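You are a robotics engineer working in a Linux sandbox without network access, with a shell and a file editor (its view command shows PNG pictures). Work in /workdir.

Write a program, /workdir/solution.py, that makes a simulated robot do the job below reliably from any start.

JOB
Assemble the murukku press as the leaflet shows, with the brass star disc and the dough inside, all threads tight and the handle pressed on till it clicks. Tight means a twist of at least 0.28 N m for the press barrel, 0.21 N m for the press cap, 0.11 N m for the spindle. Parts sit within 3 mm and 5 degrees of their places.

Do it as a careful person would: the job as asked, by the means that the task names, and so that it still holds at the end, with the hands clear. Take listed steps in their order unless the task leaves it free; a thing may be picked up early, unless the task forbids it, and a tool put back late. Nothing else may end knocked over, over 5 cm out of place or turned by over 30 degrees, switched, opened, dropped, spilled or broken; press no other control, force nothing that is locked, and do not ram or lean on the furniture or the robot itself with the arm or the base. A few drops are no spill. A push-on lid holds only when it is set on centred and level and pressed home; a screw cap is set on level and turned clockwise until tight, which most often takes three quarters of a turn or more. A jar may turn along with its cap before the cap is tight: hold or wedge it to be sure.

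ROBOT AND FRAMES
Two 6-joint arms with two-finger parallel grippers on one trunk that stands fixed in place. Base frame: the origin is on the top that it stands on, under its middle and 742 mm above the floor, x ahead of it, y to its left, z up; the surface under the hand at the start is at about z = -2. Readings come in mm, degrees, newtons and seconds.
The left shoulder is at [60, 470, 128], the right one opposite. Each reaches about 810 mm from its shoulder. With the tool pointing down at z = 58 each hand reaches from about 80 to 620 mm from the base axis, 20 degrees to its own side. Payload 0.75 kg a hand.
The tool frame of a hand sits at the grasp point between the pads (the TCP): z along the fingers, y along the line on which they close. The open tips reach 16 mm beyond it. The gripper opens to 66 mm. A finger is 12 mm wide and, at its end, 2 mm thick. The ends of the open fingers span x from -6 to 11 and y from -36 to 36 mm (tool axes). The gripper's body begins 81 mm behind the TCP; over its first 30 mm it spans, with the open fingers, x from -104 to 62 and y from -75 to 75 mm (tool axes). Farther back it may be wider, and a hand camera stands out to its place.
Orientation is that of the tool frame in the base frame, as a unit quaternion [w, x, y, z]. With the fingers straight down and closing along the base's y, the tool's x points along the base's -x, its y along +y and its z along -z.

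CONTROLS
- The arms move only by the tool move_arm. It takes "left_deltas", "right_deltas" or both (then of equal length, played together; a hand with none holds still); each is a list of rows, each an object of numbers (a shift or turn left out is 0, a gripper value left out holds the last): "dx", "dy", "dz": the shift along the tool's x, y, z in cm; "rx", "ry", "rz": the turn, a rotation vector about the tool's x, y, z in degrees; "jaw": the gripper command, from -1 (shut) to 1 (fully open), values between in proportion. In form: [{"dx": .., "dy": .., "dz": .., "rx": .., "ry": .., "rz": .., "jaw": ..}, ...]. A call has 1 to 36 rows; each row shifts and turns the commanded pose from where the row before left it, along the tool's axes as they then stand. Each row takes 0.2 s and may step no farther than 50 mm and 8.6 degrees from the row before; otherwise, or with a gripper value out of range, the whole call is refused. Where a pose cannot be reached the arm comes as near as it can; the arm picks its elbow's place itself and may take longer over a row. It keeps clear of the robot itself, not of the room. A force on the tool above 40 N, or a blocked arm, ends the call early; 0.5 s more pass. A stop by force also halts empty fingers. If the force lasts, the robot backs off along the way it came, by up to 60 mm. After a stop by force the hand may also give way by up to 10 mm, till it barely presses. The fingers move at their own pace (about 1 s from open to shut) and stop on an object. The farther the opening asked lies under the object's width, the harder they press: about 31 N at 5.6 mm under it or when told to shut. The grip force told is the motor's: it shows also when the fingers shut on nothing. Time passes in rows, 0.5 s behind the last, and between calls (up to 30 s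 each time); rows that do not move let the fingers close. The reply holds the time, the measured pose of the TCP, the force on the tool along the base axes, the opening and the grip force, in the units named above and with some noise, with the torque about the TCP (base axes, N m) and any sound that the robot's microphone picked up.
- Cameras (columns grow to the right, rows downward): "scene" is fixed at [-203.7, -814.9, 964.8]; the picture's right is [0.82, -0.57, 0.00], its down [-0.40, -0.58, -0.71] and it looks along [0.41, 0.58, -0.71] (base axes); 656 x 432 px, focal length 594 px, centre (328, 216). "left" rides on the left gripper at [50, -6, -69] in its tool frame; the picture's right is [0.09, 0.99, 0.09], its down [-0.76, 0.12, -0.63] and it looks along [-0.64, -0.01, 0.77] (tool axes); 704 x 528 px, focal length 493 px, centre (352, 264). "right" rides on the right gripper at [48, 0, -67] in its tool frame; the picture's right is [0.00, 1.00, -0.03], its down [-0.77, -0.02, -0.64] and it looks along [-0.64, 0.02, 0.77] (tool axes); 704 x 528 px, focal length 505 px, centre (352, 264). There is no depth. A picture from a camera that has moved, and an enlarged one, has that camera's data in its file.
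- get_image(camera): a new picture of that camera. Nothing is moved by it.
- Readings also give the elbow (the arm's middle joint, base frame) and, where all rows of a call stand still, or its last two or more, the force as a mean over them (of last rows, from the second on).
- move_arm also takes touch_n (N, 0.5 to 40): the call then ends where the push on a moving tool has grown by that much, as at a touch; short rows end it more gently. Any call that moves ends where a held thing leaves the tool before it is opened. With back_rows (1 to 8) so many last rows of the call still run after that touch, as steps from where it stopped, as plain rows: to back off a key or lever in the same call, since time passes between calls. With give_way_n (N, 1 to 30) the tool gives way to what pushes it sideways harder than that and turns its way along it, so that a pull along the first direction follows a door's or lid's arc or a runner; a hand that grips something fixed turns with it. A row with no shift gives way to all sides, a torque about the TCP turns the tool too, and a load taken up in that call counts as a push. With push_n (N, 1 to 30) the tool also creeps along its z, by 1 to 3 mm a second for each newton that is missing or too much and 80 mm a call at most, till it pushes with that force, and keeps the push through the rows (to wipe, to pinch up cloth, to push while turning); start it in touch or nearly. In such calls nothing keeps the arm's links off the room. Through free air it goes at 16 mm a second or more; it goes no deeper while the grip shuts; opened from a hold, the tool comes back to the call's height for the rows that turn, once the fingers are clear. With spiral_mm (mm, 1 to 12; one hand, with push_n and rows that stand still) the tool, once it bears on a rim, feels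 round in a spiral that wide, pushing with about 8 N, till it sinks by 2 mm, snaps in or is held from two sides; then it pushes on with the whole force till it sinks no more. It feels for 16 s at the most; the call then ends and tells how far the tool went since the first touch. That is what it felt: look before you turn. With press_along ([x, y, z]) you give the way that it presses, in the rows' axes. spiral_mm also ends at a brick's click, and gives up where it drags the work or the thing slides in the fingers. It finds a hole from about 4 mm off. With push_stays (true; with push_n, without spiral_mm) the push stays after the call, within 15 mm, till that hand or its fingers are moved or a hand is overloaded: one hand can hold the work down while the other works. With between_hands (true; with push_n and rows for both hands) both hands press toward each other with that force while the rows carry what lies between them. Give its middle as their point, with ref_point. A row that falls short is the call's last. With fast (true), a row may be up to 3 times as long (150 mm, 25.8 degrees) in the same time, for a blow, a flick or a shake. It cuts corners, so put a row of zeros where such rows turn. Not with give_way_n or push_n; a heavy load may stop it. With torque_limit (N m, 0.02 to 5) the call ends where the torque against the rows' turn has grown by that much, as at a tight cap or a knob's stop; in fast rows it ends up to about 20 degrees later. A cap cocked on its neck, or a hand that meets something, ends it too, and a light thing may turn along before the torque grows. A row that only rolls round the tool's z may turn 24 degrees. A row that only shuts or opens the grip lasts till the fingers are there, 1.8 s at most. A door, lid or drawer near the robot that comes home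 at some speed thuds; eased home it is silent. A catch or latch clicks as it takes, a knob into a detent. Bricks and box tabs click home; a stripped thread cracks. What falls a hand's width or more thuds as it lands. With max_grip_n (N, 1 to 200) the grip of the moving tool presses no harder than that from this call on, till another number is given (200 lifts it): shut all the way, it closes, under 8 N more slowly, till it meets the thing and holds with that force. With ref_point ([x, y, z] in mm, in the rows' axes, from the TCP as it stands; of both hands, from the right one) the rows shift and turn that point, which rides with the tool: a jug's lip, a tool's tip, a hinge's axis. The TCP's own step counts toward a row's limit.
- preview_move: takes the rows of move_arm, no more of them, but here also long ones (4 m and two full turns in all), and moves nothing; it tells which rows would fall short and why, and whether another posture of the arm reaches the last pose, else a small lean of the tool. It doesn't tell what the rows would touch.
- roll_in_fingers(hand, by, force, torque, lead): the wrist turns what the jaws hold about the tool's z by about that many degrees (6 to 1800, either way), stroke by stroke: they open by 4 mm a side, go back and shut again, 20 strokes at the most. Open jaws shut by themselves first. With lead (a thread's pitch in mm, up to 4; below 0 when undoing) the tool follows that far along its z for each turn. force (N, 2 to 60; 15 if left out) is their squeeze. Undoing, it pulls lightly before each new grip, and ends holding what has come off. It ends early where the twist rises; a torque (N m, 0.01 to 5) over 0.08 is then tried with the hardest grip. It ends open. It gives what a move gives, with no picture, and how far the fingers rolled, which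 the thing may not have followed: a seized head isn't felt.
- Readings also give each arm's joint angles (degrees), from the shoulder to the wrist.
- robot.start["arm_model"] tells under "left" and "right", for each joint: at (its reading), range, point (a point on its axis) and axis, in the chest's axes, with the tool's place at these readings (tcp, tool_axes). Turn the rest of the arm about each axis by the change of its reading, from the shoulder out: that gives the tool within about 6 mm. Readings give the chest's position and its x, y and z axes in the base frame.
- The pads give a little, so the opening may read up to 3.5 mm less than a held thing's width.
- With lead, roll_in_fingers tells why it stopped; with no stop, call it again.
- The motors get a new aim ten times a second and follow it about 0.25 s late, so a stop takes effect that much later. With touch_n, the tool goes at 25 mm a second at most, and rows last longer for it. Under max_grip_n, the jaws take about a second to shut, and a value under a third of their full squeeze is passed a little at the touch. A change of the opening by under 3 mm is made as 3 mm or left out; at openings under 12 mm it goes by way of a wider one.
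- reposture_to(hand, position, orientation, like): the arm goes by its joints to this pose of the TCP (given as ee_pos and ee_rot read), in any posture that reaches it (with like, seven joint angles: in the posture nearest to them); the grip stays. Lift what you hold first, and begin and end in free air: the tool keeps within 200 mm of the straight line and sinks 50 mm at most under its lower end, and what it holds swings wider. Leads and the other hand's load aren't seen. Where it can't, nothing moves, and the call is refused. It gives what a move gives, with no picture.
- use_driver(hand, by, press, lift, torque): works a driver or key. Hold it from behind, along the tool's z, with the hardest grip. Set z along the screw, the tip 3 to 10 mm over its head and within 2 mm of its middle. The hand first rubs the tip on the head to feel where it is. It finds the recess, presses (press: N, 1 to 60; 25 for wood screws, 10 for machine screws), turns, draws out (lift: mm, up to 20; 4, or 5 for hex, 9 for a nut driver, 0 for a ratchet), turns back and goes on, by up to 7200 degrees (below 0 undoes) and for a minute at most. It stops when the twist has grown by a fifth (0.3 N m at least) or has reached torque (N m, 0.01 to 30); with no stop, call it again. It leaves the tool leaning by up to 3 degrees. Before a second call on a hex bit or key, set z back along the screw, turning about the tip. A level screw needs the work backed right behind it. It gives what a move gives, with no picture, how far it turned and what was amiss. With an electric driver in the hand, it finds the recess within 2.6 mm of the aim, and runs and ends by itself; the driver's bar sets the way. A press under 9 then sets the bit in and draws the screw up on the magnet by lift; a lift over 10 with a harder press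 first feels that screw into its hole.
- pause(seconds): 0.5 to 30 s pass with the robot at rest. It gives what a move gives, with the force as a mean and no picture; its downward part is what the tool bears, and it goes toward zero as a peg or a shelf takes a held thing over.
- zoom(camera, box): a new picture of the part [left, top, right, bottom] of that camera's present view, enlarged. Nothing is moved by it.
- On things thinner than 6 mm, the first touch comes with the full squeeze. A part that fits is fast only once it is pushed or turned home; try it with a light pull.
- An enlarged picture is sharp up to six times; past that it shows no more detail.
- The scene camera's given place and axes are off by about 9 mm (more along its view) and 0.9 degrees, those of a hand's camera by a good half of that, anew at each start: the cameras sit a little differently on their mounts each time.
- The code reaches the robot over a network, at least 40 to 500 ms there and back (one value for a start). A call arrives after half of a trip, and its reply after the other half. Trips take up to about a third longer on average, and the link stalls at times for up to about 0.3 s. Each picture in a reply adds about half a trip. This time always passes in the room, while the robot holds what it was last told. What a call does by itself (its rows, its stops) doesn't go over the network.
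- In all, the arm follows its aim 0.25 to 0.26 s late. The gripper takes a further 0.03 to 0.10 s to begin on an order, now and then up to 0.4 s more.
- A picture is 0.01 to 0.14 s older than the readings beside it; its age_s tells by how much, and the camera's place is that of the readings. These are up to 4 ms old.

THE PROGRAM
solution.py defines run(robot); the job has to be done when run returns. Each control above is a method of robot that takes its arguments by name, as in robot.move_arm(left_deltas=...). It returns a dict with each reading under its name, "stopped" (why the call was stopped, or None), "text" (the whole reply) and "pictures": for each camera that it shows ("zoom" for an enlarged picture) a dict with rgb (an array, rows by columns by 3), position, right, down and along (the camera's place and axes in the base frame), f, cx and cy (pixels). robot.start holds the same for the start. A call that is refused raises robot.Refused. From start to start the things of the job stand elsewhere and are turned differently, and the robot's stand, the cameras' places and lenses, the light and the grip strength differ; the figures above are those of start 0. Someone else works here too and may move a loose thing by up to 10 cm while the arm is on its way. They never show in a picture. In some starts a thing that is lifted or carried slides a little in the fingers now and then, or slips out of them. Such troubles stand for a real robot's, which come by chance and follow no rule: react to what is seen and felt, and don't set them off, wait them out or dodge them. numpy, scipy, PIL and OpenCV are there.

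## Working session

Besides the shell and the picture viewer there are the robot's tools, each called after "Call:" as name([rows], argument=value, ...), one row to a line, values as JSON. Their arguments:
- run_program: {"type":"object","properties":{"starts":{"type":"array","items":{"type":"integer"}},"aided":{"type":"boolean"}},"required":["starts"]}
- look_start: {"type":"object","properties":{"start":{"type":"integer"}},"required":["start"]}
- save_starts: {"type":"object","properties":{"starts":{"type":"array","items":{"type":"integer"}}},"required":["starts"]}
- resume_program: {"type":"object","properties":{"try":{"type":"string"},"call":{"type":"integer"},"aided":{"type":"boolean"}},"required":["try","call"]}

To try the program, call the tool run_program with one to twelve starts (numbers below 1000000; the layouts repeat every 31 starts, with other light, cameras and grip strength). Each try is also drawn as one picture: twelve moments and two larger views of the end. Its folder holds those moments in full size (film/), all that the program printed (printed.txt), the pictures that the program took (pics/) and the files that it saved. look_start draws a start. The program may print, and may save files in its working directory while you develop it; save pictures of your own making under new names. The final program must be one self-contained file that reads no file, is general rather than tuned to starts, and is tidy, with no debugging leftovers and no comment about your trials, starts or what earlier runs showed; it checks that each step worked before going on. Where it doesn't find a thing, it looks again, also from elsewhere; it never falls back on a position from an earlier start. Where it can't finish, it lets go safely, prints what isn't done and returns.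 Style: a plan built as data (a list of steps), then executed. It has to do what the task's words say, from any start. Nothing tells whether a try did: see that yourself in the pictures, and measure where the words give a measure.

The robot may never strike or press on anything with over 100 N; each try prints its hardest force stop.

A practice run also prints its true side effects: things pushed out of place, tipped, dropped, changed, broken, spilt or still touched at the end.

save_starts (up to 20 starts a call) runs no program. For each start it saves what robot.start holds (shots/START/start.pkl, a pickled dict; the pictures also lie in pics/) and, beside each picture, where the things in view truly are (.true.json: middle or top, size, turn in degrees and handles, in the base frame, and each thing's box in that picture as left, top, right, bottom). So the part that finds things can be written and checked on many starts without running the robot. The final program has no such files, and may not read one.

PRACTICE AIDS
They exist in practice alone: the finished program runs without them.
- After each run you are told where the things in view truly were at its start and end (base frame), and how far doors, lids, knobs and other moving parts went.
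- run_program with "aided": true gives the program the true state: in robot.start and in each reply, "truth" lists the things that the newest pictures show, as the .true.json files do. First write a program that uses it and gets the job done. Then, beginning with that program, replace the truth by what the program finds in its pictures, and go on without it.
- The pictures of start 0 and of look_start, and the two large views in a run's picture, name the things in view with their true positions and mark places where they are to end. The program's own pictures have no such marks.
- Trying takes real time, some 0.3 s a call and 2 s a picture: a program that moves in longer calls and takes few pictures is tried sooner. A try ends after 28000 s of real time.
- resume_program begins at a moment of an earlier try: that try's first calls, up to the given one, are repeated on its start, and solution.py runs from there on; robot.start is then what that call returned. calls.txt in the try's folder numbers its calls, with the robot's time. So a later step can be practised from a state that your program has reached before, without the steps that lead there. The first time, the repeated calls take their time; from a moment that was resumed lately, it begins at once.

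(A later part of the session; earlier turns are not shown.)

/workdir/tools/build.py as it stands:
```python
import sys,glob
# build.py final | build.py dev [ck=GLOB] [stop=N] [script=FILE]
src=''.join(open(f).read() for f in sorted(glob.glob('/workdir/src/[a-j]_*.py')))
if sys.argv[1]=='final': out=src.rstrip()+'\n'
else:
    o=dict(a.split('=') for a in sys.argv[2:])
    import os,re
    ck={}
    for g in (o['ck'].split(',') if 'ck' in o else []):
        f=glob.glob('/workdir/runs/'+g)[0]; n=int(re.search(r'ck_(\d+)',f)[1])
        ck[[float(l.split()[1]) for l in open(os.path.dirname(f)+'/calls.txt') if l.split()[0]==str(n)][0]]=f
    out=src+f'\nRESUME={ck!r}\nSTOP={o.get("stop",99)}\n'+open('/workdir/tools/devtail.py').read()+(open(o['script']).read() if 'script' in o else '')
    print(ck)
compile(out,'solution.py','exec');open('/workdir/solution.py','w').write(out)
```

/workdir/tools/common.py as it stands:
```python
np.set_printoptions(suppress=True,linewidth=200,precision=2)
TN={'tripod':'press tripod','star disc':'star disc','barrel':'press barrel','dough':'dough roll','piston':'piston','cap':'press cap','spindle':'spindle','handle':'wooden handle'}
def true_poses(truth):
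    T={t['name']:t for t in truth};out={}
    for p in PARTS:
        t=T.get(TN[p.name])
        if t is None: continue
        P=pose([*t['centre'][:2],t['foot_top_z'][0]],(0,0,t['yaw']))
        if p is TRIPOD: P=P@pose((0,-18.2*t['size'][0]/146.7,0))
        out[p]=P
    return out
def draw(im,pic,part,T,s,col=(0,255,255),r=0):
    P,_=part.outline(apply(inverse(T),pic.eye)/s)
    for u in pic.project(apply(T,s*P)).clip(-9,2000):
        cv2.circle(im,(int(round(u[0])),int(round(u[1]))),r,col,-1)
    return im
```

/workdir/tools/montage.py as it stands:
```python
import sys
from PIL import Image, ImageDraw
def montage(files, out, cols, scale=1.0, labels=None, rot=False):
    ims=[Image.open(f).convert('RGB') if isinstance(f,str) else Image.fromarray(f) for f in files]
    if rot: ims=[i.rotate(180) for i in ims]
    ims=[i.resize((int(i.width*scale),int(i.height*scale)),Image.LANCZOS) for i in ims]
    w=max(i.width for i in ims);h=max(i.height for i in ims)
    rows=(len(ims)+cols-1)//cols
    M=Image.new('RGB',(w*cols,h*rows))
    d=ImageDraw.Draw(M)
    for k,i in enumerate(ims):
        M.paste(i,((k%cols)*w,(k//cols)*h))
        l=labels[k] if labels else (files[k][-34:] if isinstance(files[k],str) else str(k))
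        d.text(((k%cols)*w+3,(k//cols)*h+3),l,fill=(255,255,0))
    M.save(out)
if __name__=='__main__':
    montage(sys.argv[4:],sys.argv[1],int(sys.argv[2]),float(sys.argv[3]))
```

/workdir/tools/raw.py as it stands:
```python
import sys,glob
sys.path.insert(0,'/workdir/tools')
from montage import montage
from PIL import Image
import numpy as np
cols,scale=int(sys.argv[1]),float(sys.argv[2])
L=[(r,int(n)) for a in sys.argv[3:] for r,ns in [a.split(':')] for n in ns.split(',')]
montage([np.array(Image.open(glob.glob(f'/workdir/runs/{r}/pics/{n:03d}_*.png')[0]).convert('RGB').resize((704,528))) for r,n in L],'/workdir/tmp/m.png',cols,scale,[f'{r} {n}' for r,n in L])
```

```bash
cd /workdir && cat src/h_steps.py src/i_plan.py
```

```text
# --------------------------------------------------------------------- steps

GRIPS = {
    TRIPOD: Grip(68.5, 7.2, 11, tuple(a for a in range(0, 360, 15) if 20 < a % 120 < 100),
                 ahead=3.2, aside=32.5, lean=20),
    DISC: Grip(1.3, 55.0, 12, ahead=5.5, lean=13, sink=3.0),
    BARREL: Grip(63.0, 56.0, 12, lean=20),
    DOUGH: Grip(43.0, 43.0, 12, lean=27, force=4.0, give=11.0),
    PISTON: Grip(11.0, 17.8, 8),
    CAP: Grip(16.0, 27.9, 20, range(30, 360, 60), ahead=0.5),
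    SPINDLE: Grip(71.0, 23.6, 20, ahead=0.5),
    HANDLE: Grip(3.0, 21.4, 20, range(0, 360, 180), ahead=3.2),
}
FEELING = np.array([(x, y, 0) for x, y in product(np.arange(-3.5, 3.6, 0.25), repeat=2)])  # where a mouth may be


@dataclass(frozen=True)
class Joint:
    """How a part goes onto the press; heights are above the table, at scale 1."""
    part: Part
    base: Part              # the part on or in whose mouth it is set
    entry: float            # it has found the mouth once it has sunk this far,
    off_centre: float       # or if it rests this near the mouth's middle
    depth: float            # how far it is lowered before it is let go
    loose: float            # its height once it is let go
    home: float             # its height in the finished press
    taper: float = 0.0      # by how much off_centre shrinks for each mm that the part rests too high
    play: float = 2.0       # how far it may seem to be from its heights
    lean: float = 5.0       # how far it may seem to lean
    falls: bool = False     # whether it falls freely to its place, so that it has to hang over the middle
    tries: int = 10         # how often the mouth is felt for before it is looked at anew
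    turn: float = 0.0       # how far it is screwed in before it is let go
    pitch: float = 0.0
    tight: float = 0.0      # N m
    press: float = 5.0      # the force that keeps the tripod from turning along


def find_parts(rig):
    """Find all parts, and calibrate the arms on them."""
    world = rig.world

    def missing():
        return [part for part in PARTS if part not in world.current]

    overview = []
    for arm in rig.arms:
        rig.employ(arm)
        for view in SURVEY:
            arm.move(rig.mirrored(arm, *view))
            overview.append(arm.look())
        arm.mount = fit_camera_mount(overview[-len(SURVEY):], arm.mount, arm.opening)
        for picture in overview[-len(SURVEY):]:
            world.observe(arm.adopt(picture, picture.q), missing())
    for picture in overview:
        picture.camera = nudged(picture.arm.camera_at(picture.q)[0], picture.slack)
        world.observe(picture, missing())
    for arm in rig.arms:
        for part in missing():
            with suppress(Failure):
                rig.search(rig.employ(arm), part, rig.mirrored(arm, *SURVEY[0])[:3, 3])
    if missing():
        raise Failure("not to be seen: " + ", ".join(part.name for part in missing()))
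    world.fixtures = world.current[SPINDLE].at + HOLDER
    rig.room = table_room(world, overview)


def stand_tripod(rig, joints):
    """Stand the tripod where the arms reach the joints with ease."""
    world = rig.world
    reaches = []
    for joint in joints:
        grip, seat = GRIPS[joint.part], pose((0, 0, world.table + world.scale * (joint.loose + joint.depth)))
        arm = rig.left if grip.lean else rig.right
        reaches.append((arm, arm.reach_with(grip.tool_poses(seat @ spun(-grip.headings[0]), world.scale)[0])))
    arm = rig.working if rig.working.load else rig.pick(TRIPOD, GRIPS[TRIPOD])
    site = best_site(world, rig.room, reaches)
    site = min((site @ spun(a) for a in (0, 120, 240)), key=lambda T: arm.effort(T @ inverse(arm.load.pose)))
    rig.site = site[:3, 3]
    rig.put_down(arm, site)
    rig.inspect(TRIPOD, 0.0, rig.site)
    if flat_distance(world.current[TRIPOD].at, rig.site) > 8 or tilt_of(world.current[TRIPOD].pose) > 2:
        raise Failure("the tripod does not stand where it should")


def likeliest_shift(misses):
    """How far from where it was seen a mouth most likely is, given the shifts at which it was missed."""
    chance = np.exp(-np.linalg.norm(FEELING, axis=1))
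    for miss in misses:
        chance *= 1 - 0.85 * np.exp(-np.linalg.norm((FEELING - miss)[:, :2], axis=1) ** 4)
    return FEELING[chance.argmax()]


def offer(rig, arm, joint):
    """Bring the load to the mouth of its base, and feel it in."""
    world, load = rig.world, arm.load
    rig.look_at_press(arm, joint.base)
    if not rig.press_stands_at(rig.site):
        raise Failure("the press has been moved")
    mouth, depth, landings = world.top_of(joint.base), world.scale * joint.depth, []

    def aimed(shift=0):
        return load.tool_for(mouth + shift, arm.outward(mouth) + joint.turn / 2)

    def offset():
        return apply(arm.tool, load.foot) - mouth

    def mouth_seen():
        return world.track(arm.look(), joint.base, mouth)

    rig.hover(arm, joint.base, aimed())
    for _ in range(joint.tries):
        shift = likeliest_shift(landings)
        for _ in range(3):
            arm.move(raised(aimed(shift), 8), 5)
            arm.settle(aimed(shift), load.foot, (0.6, 2.0, 0.8), above=6.0)
            believed, mouth = offset(), mouth_seen()
            if np.linalg.norm(offset() - believed) < 1:
                break
        if load.doubtful:
            raise Failure(f"the {joint.part.name} sits askew in the fingers")
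        arm.dip(load.foot, offset()[2] + min(depth, joint.entry + 2), 2.0 if depth else 0.0)
        if joint.off_centre:
            mouth = mouth_seen()
        landings.append(offset())
        rim = max(0, np.median(landings, axis=0)[2] - 0.8)
        if joint.turn:
            arm.roll(joint.turn, 15)
            mouth = mouth_seen()
        proud = offset()[2] - rim
        if proud < -joint.entry or np.hypot(*offset()[:2]) < joint.off_centre - joint.taper * proud:
            if depth > 20:
                arm.move(raised(aimed(shift), 12 - depth), 3)
            if joint.depth > joint.entry + 2:
                arm.move(raised(aimed(shift), -depth), 3, touching=True)
            if joint.falls:
                arm.settle(raised(aimed(), -depth), load.middle, (0.5, 3.0, 0.8))
            return
        arm.roll(-joint.turn, 15)
        arm.lift(4 - offset()[2])
    load.doubtful |= joint.tries > 1
    raise Failure(f"the {joint.part.name} does not find its place on the {joint.base.name}")


def upside_down(world, joint):
    """A toppled barrel's ends look alike, but the wrong one sinks into the ring past the thread."""
    halfway = world.table + world.scale * (joint.loose + joint.home) / 2
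    sunk = joint.part is BARREL and BARREL in world.mounted and 0 < halfway - world.current[BARREL].at[2] < 8
    return sunk and any(placement.part is BARREL and placement.toppled for placement in world.placements)


def sits_right(rig, joint, turns):
    """Whether the part is seen to sit on its base, with the camera turned by these angles."""
    world, mouth = rig.world, rig.world.top_of(joint.base)
    try:
        proud = rig.inspect(joint.part, joint.loose, mouth, turns)
    except Missing:
        world.expect_dropped(joint.part, mouth)
        return False
    lowest = (joint.home - joint.loose) / 2 if joint.pitch else -joint.play
    return tilt_of(world.current[joint.part].pose) < joint.lean and lowest < proud < joint.play + 1


def set_on(rig, joint):
    """Take a part from where it lies, set it on the press and let go."""
    world, part, grip = rig.world, joint.part, GRIPS[joint.part]
    at_press = part in world.current and flat_distance(world.current[part].at, world.current[joint.base].at) < 35
    if at_press and sits_right(rig, joint, (50, 0)):
        return
    rig.slide_press(rig.site)
    if upside_down(world, joint):
        rig.turn_over(part, grip)
    if (load := rig.working.load) and (load.doubtful or load.grip is not grip):
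        rig.put_aside(rig.working)
    if not rig.working.load:
        arm = rig.arm_for(part, grip)
        seen_by = [sighting.picture.arm for sighting in world.current[joint.base].sightings]
        if arm not in seen_by and part not in world.mounted:
            rig.look_at_press(arm, joint.base)
        rig.pick(part, grip)
    offer(rig, rig.working, joint)
    rig.release(rig.working, grip)
    if not sits_right(rig, joint, (0, 50) if joint.pitch else (0,)):
        raise Failure(f"the {part.name} does not sit right")


def make_sure_of(rig, part):
    """Look at the part that tops the press, unless it has been seen since it was last handled."""
    world = rig.world
    try:
        if not world.current[part].sightings:
            rig.inspect(part, world.mounted[part], world.current[part].at, (0, 50))
    except Missing as trouble:
        raise Undone(f"the {part.name} has come off") from trouble


def turn_to_stop(arm, joint, friction, signs):
    """Turn clockwise while the wrist can and the hand follows the thread, or up to the second sign that it is tight.

    A sign is a twist well over tight; returns how many there have been in all.
    """
    step, gripped, expected, enough = 28, arm.opening, arm.tool[:3, 3], friction + 1.3 * joint.tight
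    while signs < 2 and arm.rolled + step < ROLL_RANGE:
        arm.roll(step, 15)
        twist, expected = arm.twist(), expected - joint.pitch * step / 360 * UP
        if twist > enough:
            signs += 2 if twist > enough + 0.1 or arm.twist(0.6) > enough else 1
        if arm.opening < gripped - 1.2 or np.linalg.norm(arm.tool[:3, 3] - expected) > 3.5:
            break
        step = 7 if twist > friction + 0.7 * joint.tight else 28
    return signs


def screw_home(rig, joint):
    """Screw a part on, stroke by stroke, until it is tight."""
    world, part, arm = rig.world, joint.part, rig.employ(rig.right)
    grip = replace(GRIPS[part], ahead=0.5, lean=0.0)
    make_sure_of(rig, part)
    rig.slide_press(rig.site)
    seen, home = world.current[part], world.table + world.scale * joint.home
    axis, yaw, turns_left = apply(seen.pose, world.scale * grip.level * UP), seen.yaw, (seen.at[2] - home) / joint.pitch

    def placed():
        return pose((*axis[:2], home + joint.pitch * max(0, turns_left)), (0, 0, yaw))

    def wound_back():
        """The grasp that leaves the wrist the longest stroke, and the wrist's turn in it."""
        grasps = grip.tool_poses(placed(), world.scale)
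        turns = [(T, arm.handedness * q[5]) for T in grasps if (q := arm.joints_for(T)) is not None]
        if not turns:
            raise Failure("the press is out of reach")
        return min(turns, key=lambda option: (option[1] + ROLL_RANGE - 6) % 360)

    arm.set_opening(grip.opening(world.scale))
    rig.reach_round(arm, part, wound_back()[0], (0.8, 1.2, 0.8))
    arm.roll(-3, 3)
    arm.roll(3, 3)
    friction, signs = np.mean([arm.twist(0.5) for _ in range(4)]), 0
    world.expect_press(axis)
    for _ in range(int(1.5 * max(0, turns_left)) + 3):
        rig.close_on(arm, part, grip)
        start, first, free = arm.rolled, arm.tool[:3, 3], arm.aim - arm.drive * arm.lag
        arm.command([free + share * arm.pressing(joint.press) for share in (0.5, 1)])
        signs = turn_to_stop(arm, joint, friction, signs)
        axis, yaw = (first + arm.tool[:3, 3]) / 2, heading_of(arm.tool) - grip.headings[0]
        turns_left -= (arm.rolled - start) / 360
        world.mounted[part] = (placed()[2, 3] - world.table) / world.scale
        arm.relax()
        rig.release(arm, grip)
        if signs > 1:
            break
        axis = world.between_fingers(arm.look(), part, placed())
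        grasp, turn = wound_back()
        arm.roll(turn - arm.rolled, 20)
        arm.settle(grasp, within=(1.2, 1.5, 1.0))
    proud = rig.inspect(part, joint.home, axis)
    if not signs and turns_left < -1.8:
        raise Undone(f"the {part.name} has missed its thread")
    if signs < 2 or proud > joint.play:
        raise Failure(f"the {part.name} is not screwed home")


def press_home(rig, joint):
    """Press on the middle of a part with the shut fingers, harder and harder until it clicks."""
    world, part, arm = rig.world, joint.part, rig.employ(rig.right)
    make_sure_of(rig, part)
    top = world.top_of(part)
    T = arm.eased(pointing_down(top, arm.outward(top)) @ pose(-FINGERTIP))
    arm.set_opening(0)
    for forces in ((8, 12, 16, 20), (10, 28), (10, 38)):
        if arm.clicked:
            break
        rig.hover(arm, part, T)
        arm.move(raised(T, 5), 5)
        arm.settle(T, within=(0.8, 1.5, 0.8), above=3.0)
        arm.dip(FINGERTIP, arm.tool[2, 3] - T[2, 3] + 1, 3.0)
        with suppress(Stopped):
            for force in forces:
                upright = arm.joints_for(at_height(T, arm.tool[2, 3]), arm.q)
                arm.command([upright - arm.sag + arm.pressing(force) - arm.lag * ELBOW] * 3)
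                if arm.clicked:
                    break
        arm.relax()
    rig.travel(arm, T)
    arm.set_opening(FULL_OPENING)
    proud = rig.inspect(part, joint.home, top)
    if not arm.clicked or proud > joint.play:
        raise Failure(f"the {part.name} has not clicked home")


def clear_hands(rig):
    rig.employ(None)


# ---------------------------------------------------------------------- plan

DISC_JOINT = Joint(DISC, TRIPOD, entry=2, off_centre=2.0, depth=0, loose=65.25, home=65.25, play=3.5)
BARREL_JOINT = Joint(BARREL, TRIPOD, entry=0.3, off_centre=1.4, depth=2, loose=75.5, home=68.3, taper=2.0, play=2.5,
                     lean=1.8, pitch=2.0, tight=0.28)
DOUGH_JOINT = Joint(DOUGH, BARREL, entry=6, off_centre=0, depth=35, loose=68.1, home=68.1, play=14.0, lean=20.0,
                    falls=True)
PISTON_JOINT = Joint(PISTON, BARREL, entry=4, off_centre=0, depth=24, loose=128.0, home=128.0, play=4.0)
CAP_JOINT = Joint(CAP, BARREL, entry=2, off_centre=1.5, depth=0.5, loose=153.0, home=147.5, lean=2.0, tries=1,
                  pitch=2.0, tight=0.21)
SPINDLE_JOINT = Joint(SPINDLE, CAP, entry=2.5, off_centre=0, depth=3.5, loose=170.5, home=150.3, play=3.0,
                      turn=310, pitch=5.0, tight=0.11, press=7.5)
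HANDLE_JOINT = Joint(HANDLE, SPINDLE, entry=3, off_centre=0, depth=9, loose=236.5, home=235.3, play=4.0, lean=8.0)

PLAN = [
    ("find the parts", find_parts),
    ("stand the tripod within reach", stand_tripod, (BARREL_JOINT, HANDLE_JOINT)),
    ("lay the star disc into the ring", set_on, DISC_JOINT),
    ("set the barrel into the ring", set_on, BARREL_JOINT),
    ("screw the barrel tight", screw_home, BARREL_JOINT),
    ("put the dough into the barrel", set_on, DOUGH_JOINT),
    ("lay the piston on the dough", set_on, PISTON_JOINT),
    ("set the cap on the barrel", set_on, CAP_JOINT),
    ("screw the cap tight", screw_home, CAP_JOINT),
    ("set the spindle into the cap", set_on, SPINDLE_JOINT),
    ("screw the spindle tight", screw_home, SPINDLE_JOINT),
    ("set the handle on the spindle", set_on, HANDLE_JOINT),
    ("press the handle on till it clicks", press_home, HANDLE_JOINT),
    ("take the hands clear", clear_hands),
]
ATTEMPTS = 8


def carry_out(robot, rig, number):
    """Try a step until its own check passes; returns whether it did."""
    name, action, *arguments = PLAN[number]
    for _ in range(ATTEMPTS):
        try:
            action(rig, *arguments)
            return True
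        except (Failure, robot.Refused) as trouble:
            print(f"{name}: {trouble}")
            with suppress(Failure, robot.Refused):
                rig.recover()
            if isinstance(trouble, Undone) and not carry_out(robot, rig, number - 1):
                break
    return False


def give_up(robot, rig):
    """Put back what is held, and take the hands clear."""
    arm = rig.working
    with suppress(Failure, robot.Refused):
        if arm.load:
            rig.put_aside(arm)
    with suppress(Failure, robot.Refused):
        arm.set_opening(FULL_OPENING)
        clear_hands(rig)


def run(robot):
    rig = Rig(robot)
    for number in range(len(PLAN)):
        if not carry_out(robot, rig, number):
            give_up(robot, rig)
            print("Not done: " + "; ".join(name for name, *_ in PLAN[number:]))
            return
    print("The press is assembled.")
```

```bash
cd /workdir && python tools/build.py final && awk 'length>120' solution.py; wc -l solution.py; python -c "import ast;ast.parse(open('solution.py').read())"; grep -n "truth\|log(\|pickle\|open(" solution.py; cp solution.py tmp/final_075.py; rm -rf tmp/src_075; cp -r src tmp/src_075
```

```text
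2152 solution.py
1393:        colours = np.log([sample(cv2.blur(picture.rgb.astype(np.float32), (5, 5)), uv) + 1 for picture, uv in own])
```

Call:
run_program(starts=[137,138,139,140,141,142,143,144,145,146,147,148])

```text
start 137: the program ran to its end; ended at 1112 s after 597 calls; force stops 0; side effects: none; picture: runs/075_start137/film.png
truly, at the start (base frame, mm): press tripod middle [275.0, -9.0, 33.0], turned 41.0 degrees; star disc middle [166.0, 196.0, 9.0], turned -47.0 degrees; dough roll middle [239.0, 350.0, 28.0], turned -180.0 degrees; piston middle [270.0, -245.0, 11.0], turned 151.0 degrees; press barrel middle [292.0, 246.0, 41.0], turned 127.0 degrees; press cap middle [384.0, -233.0, 12.0], turned 89.0 degrees; spindle middle [425.0, -329.0, 47.0], turned 2.0 degrees; wooden handle middle [311.0, -331.0, 8.0], turned -143.0 degrees; murukku press leaflet middle [518.0, 121.0, 127.0], turned -80.0 degrees; disc tray middle [213.0, 270.0, 1.0], turned -72.0 degrees; noodle disc middle [130.0, 299.0, 9.0], turned -72.0 degrees; spindle tray middle [345.0, -283.0, 12.0], turned -83.0 degrees
truly, at the end (base frame, mm): press tripod middle [165.0, -71.0, 33.0], turned 4.0 degrees; dough roll middle [165.0, -89.0, 92.0], turned 53.0 degrees; piston middle [167.0, -89.0, 132.0], turned 178.0 degrees; press barrel middle [166.0, -89.0, 106.0], turned -38.0 degrees; press cap middle [166.0, -89.0, 154.0], turned 59.0 degrees; spindle middle [166.0, -89.0, 193.0], turned 3.0 degrees; wooden handle middle [166.0, -89.0, 239.0], turned -106.0 degrees; spindle tray middle [344.0, -283.0, 12.0], turned -84.0 degrees; disc tray middle [213.0, 270.0, 1.0], turned -72.0 degrees; noodle disc middle [130.0, 299.0, 9.0], turned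 -72.0 degrees; napkin middle [382.0, -538.0, 18.0], its own corners [[379.0, -519.0, -5.0], [393.0, -638.0, 3.0], [432.0, -646.0, -5.0], [432.0, -408.0, -5.0]], 30% lying open; murukku press leaflet middle [518.0, 121.0, 127.0], turned -80.0 degrees
The press is assembled.

start 138: the program ran to its end; ended at 1041 s after 644 calls; force stops 0; side effects: none; picture: runs/075_start138/film.png
truly, at the start (base frame, mm): press tripod middle [292.0, 0.0, 39.0], turned 85.0 degrees; star disc middle [242.0, 236.0, 12.0], turned 115.0 degrees; dough roll middle [343.0, 350.0, 33.0], turned 94.0 degrees; piston middle [229.0, -277.0, 16.0], turned -59.0 degrees; press barrel middle [381.0, 221.0, 47.0], turned 105.0 degrees; press cap middle [368.0, -255.0, 17.0], turned 38.0 degrees; spindle middle [394.0, -378.0, 54.0], turned 140.0 degrees; wooden handle middle [289.0, -363.0, 13.0], turned -35.0 degrees; disc tray middle [312.0, 289.0, 5.0], turned -85.0 degrees; noodle disc middle [235.0, 332.0, 12.0], turned -85.0 degrees; murukku press leaflet middle [589.0, -55.0, 132.0], turned -94.0 degrees; spindle tray middle [318.0, -320.0, 17.0], turned -91.0 degrees
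truly, at the end (base frame, mm): press tripod middle [142.0, -96.0, 39.0], turned 141.0 degrees; dough roll middle [153.0, -81.0, 100.0], turned 37.0 degrees; press barrel middle [153.0, -81.0, 114.0], turned 78.0 degrees; press cap middle [153.0, -81.0, 165.0], turned 144.0 degrees; spindle middle [153.0, -81.0, 204.0], turned 31.0 degrees; wooden handle middle [153.0, -81.0, 252.0], turned 76.0 degrees; noodle disc middle [235.0, 332.0, 12.0], turned -85.0 degrees; spindle tray middle [317.0, -320.0, 17.0], turned -92.0 degrees; disc tray middle [312.0, 289.0, 5.0], turned -85.0 degrees; napkin middle [272.0, -606.0, 22.0], its own corners [[274.0, -588.0, 0.0], [255.0, -705.0, 7.0], [291.0, -724.0, 0.0], [355.0, -494.0, 0.0]], 30% lying open; murukku press leaflet middle [589.0, -55.0, 132.0], turned -94.0 degrees
lay the star disc into the ring: stopped in row 10 (left hand): the held thing left the tool; the commanded pose is now the measured one
set the spindle into the cap: stopped in row 5 (right hand): the held thing left the tool; the commanded pose is now the measured one
The press is assembled.

start 139: the program ran to its end; ended at 1000 s after 600 calls; force stops 0; side effects: none; picture: runs/075_start139/film.png
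truly, at the start (base frame, mm): press tripod middle [353.0, -91.0, 28.0], turned 41.0 degrees; star disc middle [271.0, 166.0, 5.0], turned -69.0 degrees; dough roll middle [356.0, 295.0, 23.0], turned 139.0 degrees; piston middle [248.0, -306.0, 7.0], turned -13.0 degrees; press barrel middle [381.0, 208.0, 36.0], turned -159.0 degrees; press cap middle [382.0, -337.0, 8.0], turned 164.0 degrees; spindle middle [370.0, -404.0, 42.0], turned -76.0 degrees; wooden handle middle [294.0, -395.0, 4.0], turned -84.0 degrees; disc tray middle [326.0, 227.0, -3.0], turned -79.0 degrees; noodle disc middle [251.0, 267.0, 5.0], turned -79.0 degrees; murukku press leaflet middle [587.0, -66.0, 124.0], turned -89.0 degrees; spindle tray middle [326.0, -363.0, 8.0], turned -102.0 degrees
truly, at the end (base frame, mm): press tripod middle [163.0, -58.0, 28.0], turned 29.0 degrees; dough roll middle [173.0, -74.0, 83.0], turned 89.0 degrees; press barrel middle [172.0, -73.0, 97.0], turned 67.0 degrees; press cap middle [172.0, -73.0, 143.0], turned -84.0 degrees; spindle middle [172.0, -73.0, 177.0], turned 143.0 degrees; wooden handle middle [172.0, -73.0, 221.0], turned -105.0 degrees; spindle tray middle [326.0, -363.0, 8.0], turned -102.0 degrees; disc tray middle [327.0, 228.0, -3.0], turned -80.0 degrees; napkin middle [303.0, -629.0, 14.0], its own corners [[304.0, -610.0, -8.0], [294.0, -729.0, 0.0], [331.0, -744.0, -8.0], [378.0, -511.0, -8.0]], 30% lying open; murukku press leaflet middle [587.0, -66.0, 124.0], turned -89.0 degrees
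The press is assembled.

start 140: the simulator could not run this start; take another

start 141: the program ran to its end; ended at 989 s after 602 calls; force stops 0; side effects: none; picture: runs/075_start141/film.png
truly, at the start (base frame, mm): press tripod middle [216.0, -23.0, 33.0], turned 43.0 degrees; star disc middle [172.0, 233.0, 6.0], turned -88.0 degrees; dough roll middle [296.0, 330.0, 27.0], turned -138.0 degrees; press barrel middle [317.0, 225.0, 41.0], turned -109.0 degrees; press cap middle [377.0, -212.0, 11.0], turned -105.0 degrees; spindle middle [395.0, -330.0, 48.0], turned -157.0 degrees; wooden handle middle [247.0, -360.0, 6.0], turned 49.0 degrees; murukku press leaflet middle [539.0, -3.0, 125.0], turned -86.0 degrees; disc tray middle [246.0, 275.0, -1.0], turned -90.0 degrees; spindle tray middle [305.0, -295.0, 11.0], turned -75.0 degrees; noodle disc middle [175.0, 322.0, 6.0], turned -90.0 degrees
truly, at the end (base frame, mm): press tripod middle [145.0, -59.0, 33.0], turned -6.0 degrees; dough roll middle [144.0, -78.0, 95.0], turned 112.0 degrees; press barrel middle [144.0, -78.0, 110.0], turned -124.0 degrees; press cap middle [144.0, -78.0, 161.0], turned -73.0 degrees; spindle middle [144.0, -78.0, 202.0], turned 101.0 degrees; wooden handle middle [144.0, -78.0, 250.0], turned 77.0 degrees; spindle tray middle [304.0, -295.0, 11.0], turned -75.0 degrees; disc tray middle [246.0, 275.0, -1.0], turned -90.0 degrees; noodle disc middle [175.0, 322.0, 6.0], turned -90.0 degrees; napkin middle [334.0, -606.0, 16.0], its own corners [[333.0, -588.0, -7.0], [335.0, -707.0, 1.0], [373.0, -719.0, -7.0], [397.0, -482.0, -7.0]], 30% lying open; murukku press leaflet middle [539.0, -3.0, 125.0], turned -86.0 degrees
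The press is assembled.

start 142: the program ran to its end; ended at 1017 s after 594 calls; force stops 0; side effects: none; picture: runs/075_start142/film.png
truly, at the start (base frame, mm): press tripod middle [286.0, -121.0, 32.0], turned -176.0 degrees; star disc middle [116.0, 183.0, 8.0], turned 91.0 degrees; dough roll middle [204.0, 312.0, 27.0], turned 168.0 degrees; piston middle [239.0, -333.0, 11.0], turned -60.0 degrees; press barrel middle [260.0, 198.0, 40.0], turned 86.0 degrees; press cap middle [398.0, -322.0, 12.0], turned 176.0 degrees; spindle middle [383.0, -409.0, 46.0], turned -87.0 degrees; wooden handle middle [278.0, -422.0, 8.0], turned 126.0 degrees; murukku press leaflet middle [532.0, -44.0, 128.0], turned -81.0 degrees; spindle tray middle [326.0, -375.0, 12.0], turned -84.0 degrees; disc tray middle [170.0, 247.0, 1.0], turned -77.0 degrees; noodle disc middle [96.0, 280.0, 8.0], turned -77.0 degrees
truly, at the end (base frame, mm): press tripod middle [160.0, -103.0, 32.0], turned -167.0 degrees; dough roll middle [156.0, -86.0, 88.0], turned -127.0 degrees; press barrel middle [156.0, -87.0, 102.0], turned -62.0 degrees; press cap middle [156.0, -87.0, 149.0], turned 132.0 degrees; spindle middle [156.0, -87.0, 184.0], turned 99.0 degrees; wooden handle middle [156.0, -87.0, 229.0], turned -104.0 degrees; spindle tray middle [326.0, -375.0, 12.0], turned -84.0 degrees; disc tray middle [170.0, 247.0, 1.0], turned -77.0 degrees; noodle disc middle [96.0, 280.0, 8.0], turned -77.0 degrees; napkin middle [340.0, -632.0, 18.0], its own corners [[338.0, -613.0, -4.0], [347.0, -732.0, 4.0], [386.0, -742.0, -4.0], [395.0, -504.0, -4.0]], 30% lying open; murukku press leaflet middle [532.0, -44.0, 128.0], turned -81.0 degrees
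set the cap on the barrel: stopped in row 4 (right hand): the held thing left the tool; the commanded pose is now the measured one
The press is assembled.

start 143: the simulator could not run this start; take another

start 144: the program ran to its end; ended at 1033 s after 598 calls; force stops 0; side effects: none; picture: runs/075_start144/film.png
truly, at the start (base frame, mm): press tripod middle [369.0, -39.0, 40.0], turned -173.0 degrees; star disc middle [200.0, 182.0, 12.0], turned 109.0 degrees; dough roll middle [347.0, 267.0, 33.0], turned 6.0 degrees; piston middle [210.0, -281.0, 15.0], turned -173.0 degrees; press barrel middle [345.0, 200.0, 48.0], turned -9.0 degrees; press cap middle [371.0, -246.0, 17.0], turned -65.0 degrees; spindle middle [389.0, -354.0, 55.0], turned 156.0 degrees; wooden handle middle [253.0, -386.0, 12.0], turned 179.0 degrees; disc tray middle [268.0, 235.0, 4.0], turned -84.0 degrees; noodle disc middle [189.0, 274.0, 12.0], turned -84.0 degrees; murukku press leaflet middle [560.0, -99.0, 131.0], turned -87.0 degrees; spindle tray middle [300.0, -309.0, 16.0], turned -81.0 degrees
truly, at the end (base frame, mm): press tripod middle [176.0, -89.0, 40.0], turned -96.0 degrees; dough roll middle [158.0, -88.0, 103.0], turned -37.0 degrees; press barrel middle [157.0, -87.0, 118.0], turned 9.0 degrees; press cap middle [157.0, -87.0, 171.0], turned 32.0 degrees; spindle middle [157.0, -87.0, 212.0], turned -53.0 degrees; wooden handle middle [157.0, -87.0, 262.0], turned -104.0 degrees; spindle tray middle [300.0, -310.0, 16.0], turned -81.0 degrees; noodle disc middle [189.0, 274.0, 12.0], turned -84.0 degrees; disc tray middle [268.0, 235.0, 4.0], turned -84.0 degrees; napkin middle [279.0, -629.0, 21.0], its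 own corners [[280.0, -610.0, -1.0], [269.0, -729.0, 6.0], [306.0, -744.0, -1.0], [355.0, -512.0, -1.0]], 30% lying open; murukku press leaflet middle [560.0, -99.0, 131.0], turned -87.0 degrees
stand the tripod within reach: stopped in row 6 (right hand): the held thing left the tool; the commanded pose is now the measured one
screw the barrel tight: the barrel no longer stands between the fingers
The press is assembled.

start 145: the program ran to its end; ended at 1068 s after 591 calls; force stops 0; side effects: none; picture: runs/075_start145/film.png
truly, at the start (base frame, mm): press tripod middle [193.0, -42.0, 33.0], turned -177.0 degrees; star disc middle [139.0, 171.0, 5.0], turned 108.0 degrees; dough roll middle [265.0, 300.0, 26.0], turned -147.0 degrees; piston middle [220.0, -190.0, 8.0], turned -148.0 degrees; press barrel middle [286.0, 201.0, 41.0], turned -132.0 degrees; press cap middle [364.0, -174.0, 10.0], turned -73.0 degrees; spindle middle [375.0, -285.0, 48.0], turned 98.0 degrees; wooden handle middle [251.0, -320.0, 5.0], turned 167.0 degrees; murukku press leaflet middle [516.0, 30.0, 124.0], turned -80.0 degrees; disc tray middle [201.0, 236.0, -3.0], turned -81.0 degrees; spindle tray middle [285.0, -242.0, 9.0], turned -79.0 degrees; noodle disc middle [120.0, 275.0, 5.0], turned -81.0 degrees
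truly, at the end (base frame, mm): press tripod middle [137.0, -95.0, 33.0], turned 135.0 degrees; star disc middle [149.0, -83.0, 64.0], turned 92.0 degrees; dough roll middle [149.0, -81.0, 96.0], turned -123.0 degrees; piston middle [150.0, -81.0, 140.0], turned -110.0 degrees; press barrel middle [150.0, -82.0, 111.0], turned -34.0 degrees; press cap middle [150.0, -82.0, 164.0], turned 140.0 degrees; spindle middle [150.0, -82.0, 206.0], turned 10.0 degrees; wooden handle middle [150.0, -82.0, 256.0], turned -104.0 degrees; spindle tray middle [285.0, -242.0, 9.0], turned -79.0 degrees; disc tray middle [201.0, 236.0, -3.0], turned -81.0 degrees; noodle disc middle [120.0, 275.0, 5.0], turned -81.0 degrees; napkin middle [319.0, -528.0, 14.0], its own corners [[317.0, -509.0, -8.0], [326.0, -628.0, -1.0], [364.0, -637.0, -8.0], [374.0, -400.0, -8.0]], 30% lying open; murukku press leaflet middle [516.0, 30.0, 124.0], turned -80.0 degrees
The press is assembled.

start 146: the program ran to its end; ended at 995 s after 614 calls; force stops 0; side effects: none; picture: runs/075_start146/film.png
truly, at the start (base frame, mm): press tripod middle [382.0, -92.0, 40.0], turned -153.0 degrees; star disc middle [186.0, 140.0, 12.0], turned 111.0 degrees; dough roll middle [278.0, 287.0, 34.0], turned -40.0 degrees; piston middle [291.0, -304.0, 16.0], turned -90.0 degrees; press barrel middle [309.0, 194.0, 48.0], turned 116.0 degrees; press cap middle [454.0, -249.0, 18.0], turned -21.0 degrees; spindle middle [471.0, -390.0, 56.0], turned 17.0 degrees; wooden handle middle [339.0, -394.0, 13.0], turned -161.0 degrees; disc tray middle [242.0, 215.0, 5.0], turned -74.0 degrees; noodle disc middle [157.0, 245.0, 12.0], turned -74.0 degrees; murukku press leaflet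 middle [566.0, 29.0, 132.0], turned -77.0 degrees; spindle tray middle [380.0, -330.0, 17.0], turned -75.0 degrees
truly, at the end (base frame, mm): press tripod middle [158.0, -99.0, 40.0], turned -124.0 degrees; dough roll middle [142.0, -88.0, 102.0], turned -27.0 degrees; piston middle [142.0, -88.0, 144.0], turned -39.0 degrees; press barrel middle [142.0, -88.0, 118.0], turned 22.0 degrees; press cap middle [142.0, -88.0, 170.0], turned -19.0 degrees; spindle middle [142.0, -88.0, 208.0], turned 159.0 degrees; wooden handle middle [142.0, -88.0, 257.0], turned -102.0 degrees; spindle tray middle [380.0, -330.0, 17.0], turned -75.0 degrees; disc tray middle [242.0, 215.0, 5.0], turned -74.0 degrees; noodle disc middle [157.0, 245.0, 12.0], turned -74.0 degrees; napkin middle [429.0, -626.0, 22.0], its own corners [[425.0, -608.0, 0.0], [442.0, -726.0, 8.0], [482.0, -733.0, 0.0], [475.0, -495.0, 0.0]], 30% lying open; murukku press leaflet middle [566.0, 29.0, 132.0], turned -77.0 degrees
The press is assembled.

start 147: the simulator could not run this start; take another

start 148: the simulator could not run this start; take another
```

```bash
cd /workdir && ls runs | grep 075; ls runs/075_start140 2>/dev/null; cat tools/discpic.py; python tools/discpic.py 075 0
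```

```text
075_start137
075_start138
075_start139
075_start140
075_start141
075_start142
075_start143
075_start144
075_start145
075_start146
075_start147
075_start148
pics
printed.txt
solution.py
import sys,glob,os,subprocess
# the last right-hand picture of the 2nd run of right pictures after the survey (disc in ring) for each try of a run
args=[]
for d in sorted(glob.glob(f'/workdir/runs/{sys.argv[1]}_*'),key=lambda s:int(s.split('start')[1])):
    P=[(int(os.path.basename(f)[:-4].split('_')[0]),os.path.basename(f)[:-4].split('_')[1]) for f in sorted(glob.glob(d+'/pics/*.png'))]
    P=[p for p in P if p[1]!='scene']
    groups=[]
    for n,s in P:
        if groups and groups[-1][0]==s: groups[-1][1].append(n)
        else: groups.append((s,[n]))
    lefts=[i for i,g in enumerate(groups) if g[0]=='left']
    k=int(sys.argv[2])
    args.append(f'{os.path.basename(d)}:{groups[lefts[-2]-1][1][-1] if k==0 else groups[lefts[-1]+1][1][0]}')
subprocess.run(['python','/workdir/tools/raw.py','4','0.4',*args])
```

View /workdir/tmp/m.png

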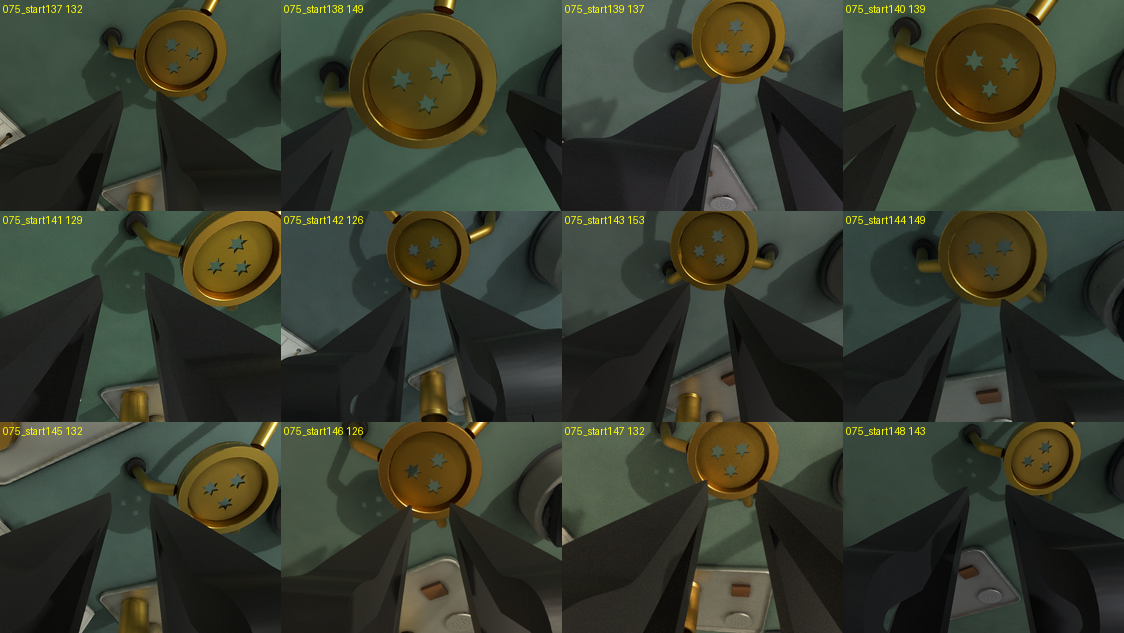

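```bash
cd /workdir && for s in 137 138 139 140 141 142 143 144 145 146 147 148; do echo "== $s: $(ls runs/075_start$s/pics/*.png | wc -l) pics, last $(ls runs/075_start$s/pics/*.png | tail -1 | xargs basename)  $(stat -c %y runs/075_start$s/printed.txt)"; cat runs/075_start$s/printed.txt | cut -c1-200; done
```

```text
== 137: 105 pics, last 647_right.png  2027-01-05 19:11:21.359925868 +0000
The press is assembled.
== 138: 112 pics, last 693_right.png  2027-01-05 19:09:46.376360801 +0000
lay the star disc into the ring: stopped in row 10 (left hand): the held thing left the tool; the commanded pose is now the measured one
set the spindle into the cap: stopped in row 5 (right hand): the held thing left the tool; the commanded pose is now the measured one
The press is assembled.
== 139: 105 pics, last 648_right.png  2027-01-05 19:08:51.188598868 +0000
The press is assembled.
== 140: 105 pics, last 649_right.png  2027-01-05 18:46:05.571987593 +0000
== 141: 106 pics, last 649_right.png  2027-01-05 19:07:53.196677619 +0000
The press is assembled.
== 142: 109 pics, last 644_right.png  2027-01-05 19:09:13.891578936 +0000
set the cap on the barrel: stopped in row 4 (right hand): the held thing left the tool; the commanded pose is now the measured one
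The press is assembled.
== 143: 106 pics, last 665_right.png  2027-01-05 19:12:00.761717101 +0000
The press is assembled.
== 144: 112 pics, last 646_right.png  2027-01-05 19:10:17.015923154 +0000
stand the tripod within reach: stopped in row 6 (right hand): the held thing left the tool; the commanded pose is now the measured one
screw the barrel tight: the barrel no longer stands between the fingers
The press is assembled.
== 145: 107 pics, last 640_right.png  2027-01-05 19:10:07.062836447 +0000
The press is assembled.
== 146: 108 pics, last 662_right.png  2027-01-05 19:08:55.315919708 +0000
The press is assembled.
== 147: 113 pics, last 669_right.png  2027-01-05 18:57:11.107890005 +0000
screw the barrel tight: the barrel has been moved
== 148: 118 pics, last 673_right.png  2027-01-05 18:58:39.735893743 +0000
stand the tripod within reach: stopped in row 13 (right hand): the held thing left the tool; the commanded pose is now the measured one
put the dough into the barrel: stopped in row 10 (left hand): the held thing left the tool; the commanded pose is now the measured one
```

```bash
cd /workdir && for s in 137 140 143 147 148; do ls -l --time-style=full-iso runs/075_start$s/pics/*.png | tail -1; ls runs/075_start$s; done; df -h /workdir /tmp; du -sh runs shots tmp; python tools/raw.py 4 0.45 075_start140:649 075_start143:665 075_start147:669 075_start148:673
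```

```text
-rw-r--r-- 1 agent agent 427549 1970-01-01 00:00:00.000000000 +0000 runs/075_start137/pics/647_right.png
calls.txt
film
film.png
pics
printed.txt
solution.py
-rw-r--r-- 1 agent agent 455773 1970-01-01 00:00:00.000000000 +0000 runs/075_start140/pics/649_right.png
pics
printed.txt
solution.py
-rw-r--r-- 1 agent agent 418879 1970-01-01 00:00:00.000000000 +0000 runs/075_start143/pics/665_right.png
pics
printed.txt
solution.py
-rw-r--r-- 1 agent agent 549469 1970-01-01 00:00:00.000000000 +0000 runs/075_start147/pics/669_right.png
pics
printed.txt
solution.py
-rw-r--r-- 1 agent agent 366332 1970-01-01 00:00:00.000000000 +0000 runs/075_start148/pics/673_right.png
pics
printed.txt
solution.py
Filesystem      Size  Used Avail Use% Mounted on
/dev/vda        252G  9.4G   72G  12% /
/dev/vda        252G  9.4G   72G  12% /
7.6G	runs
173M	shots
172M	tmp
```

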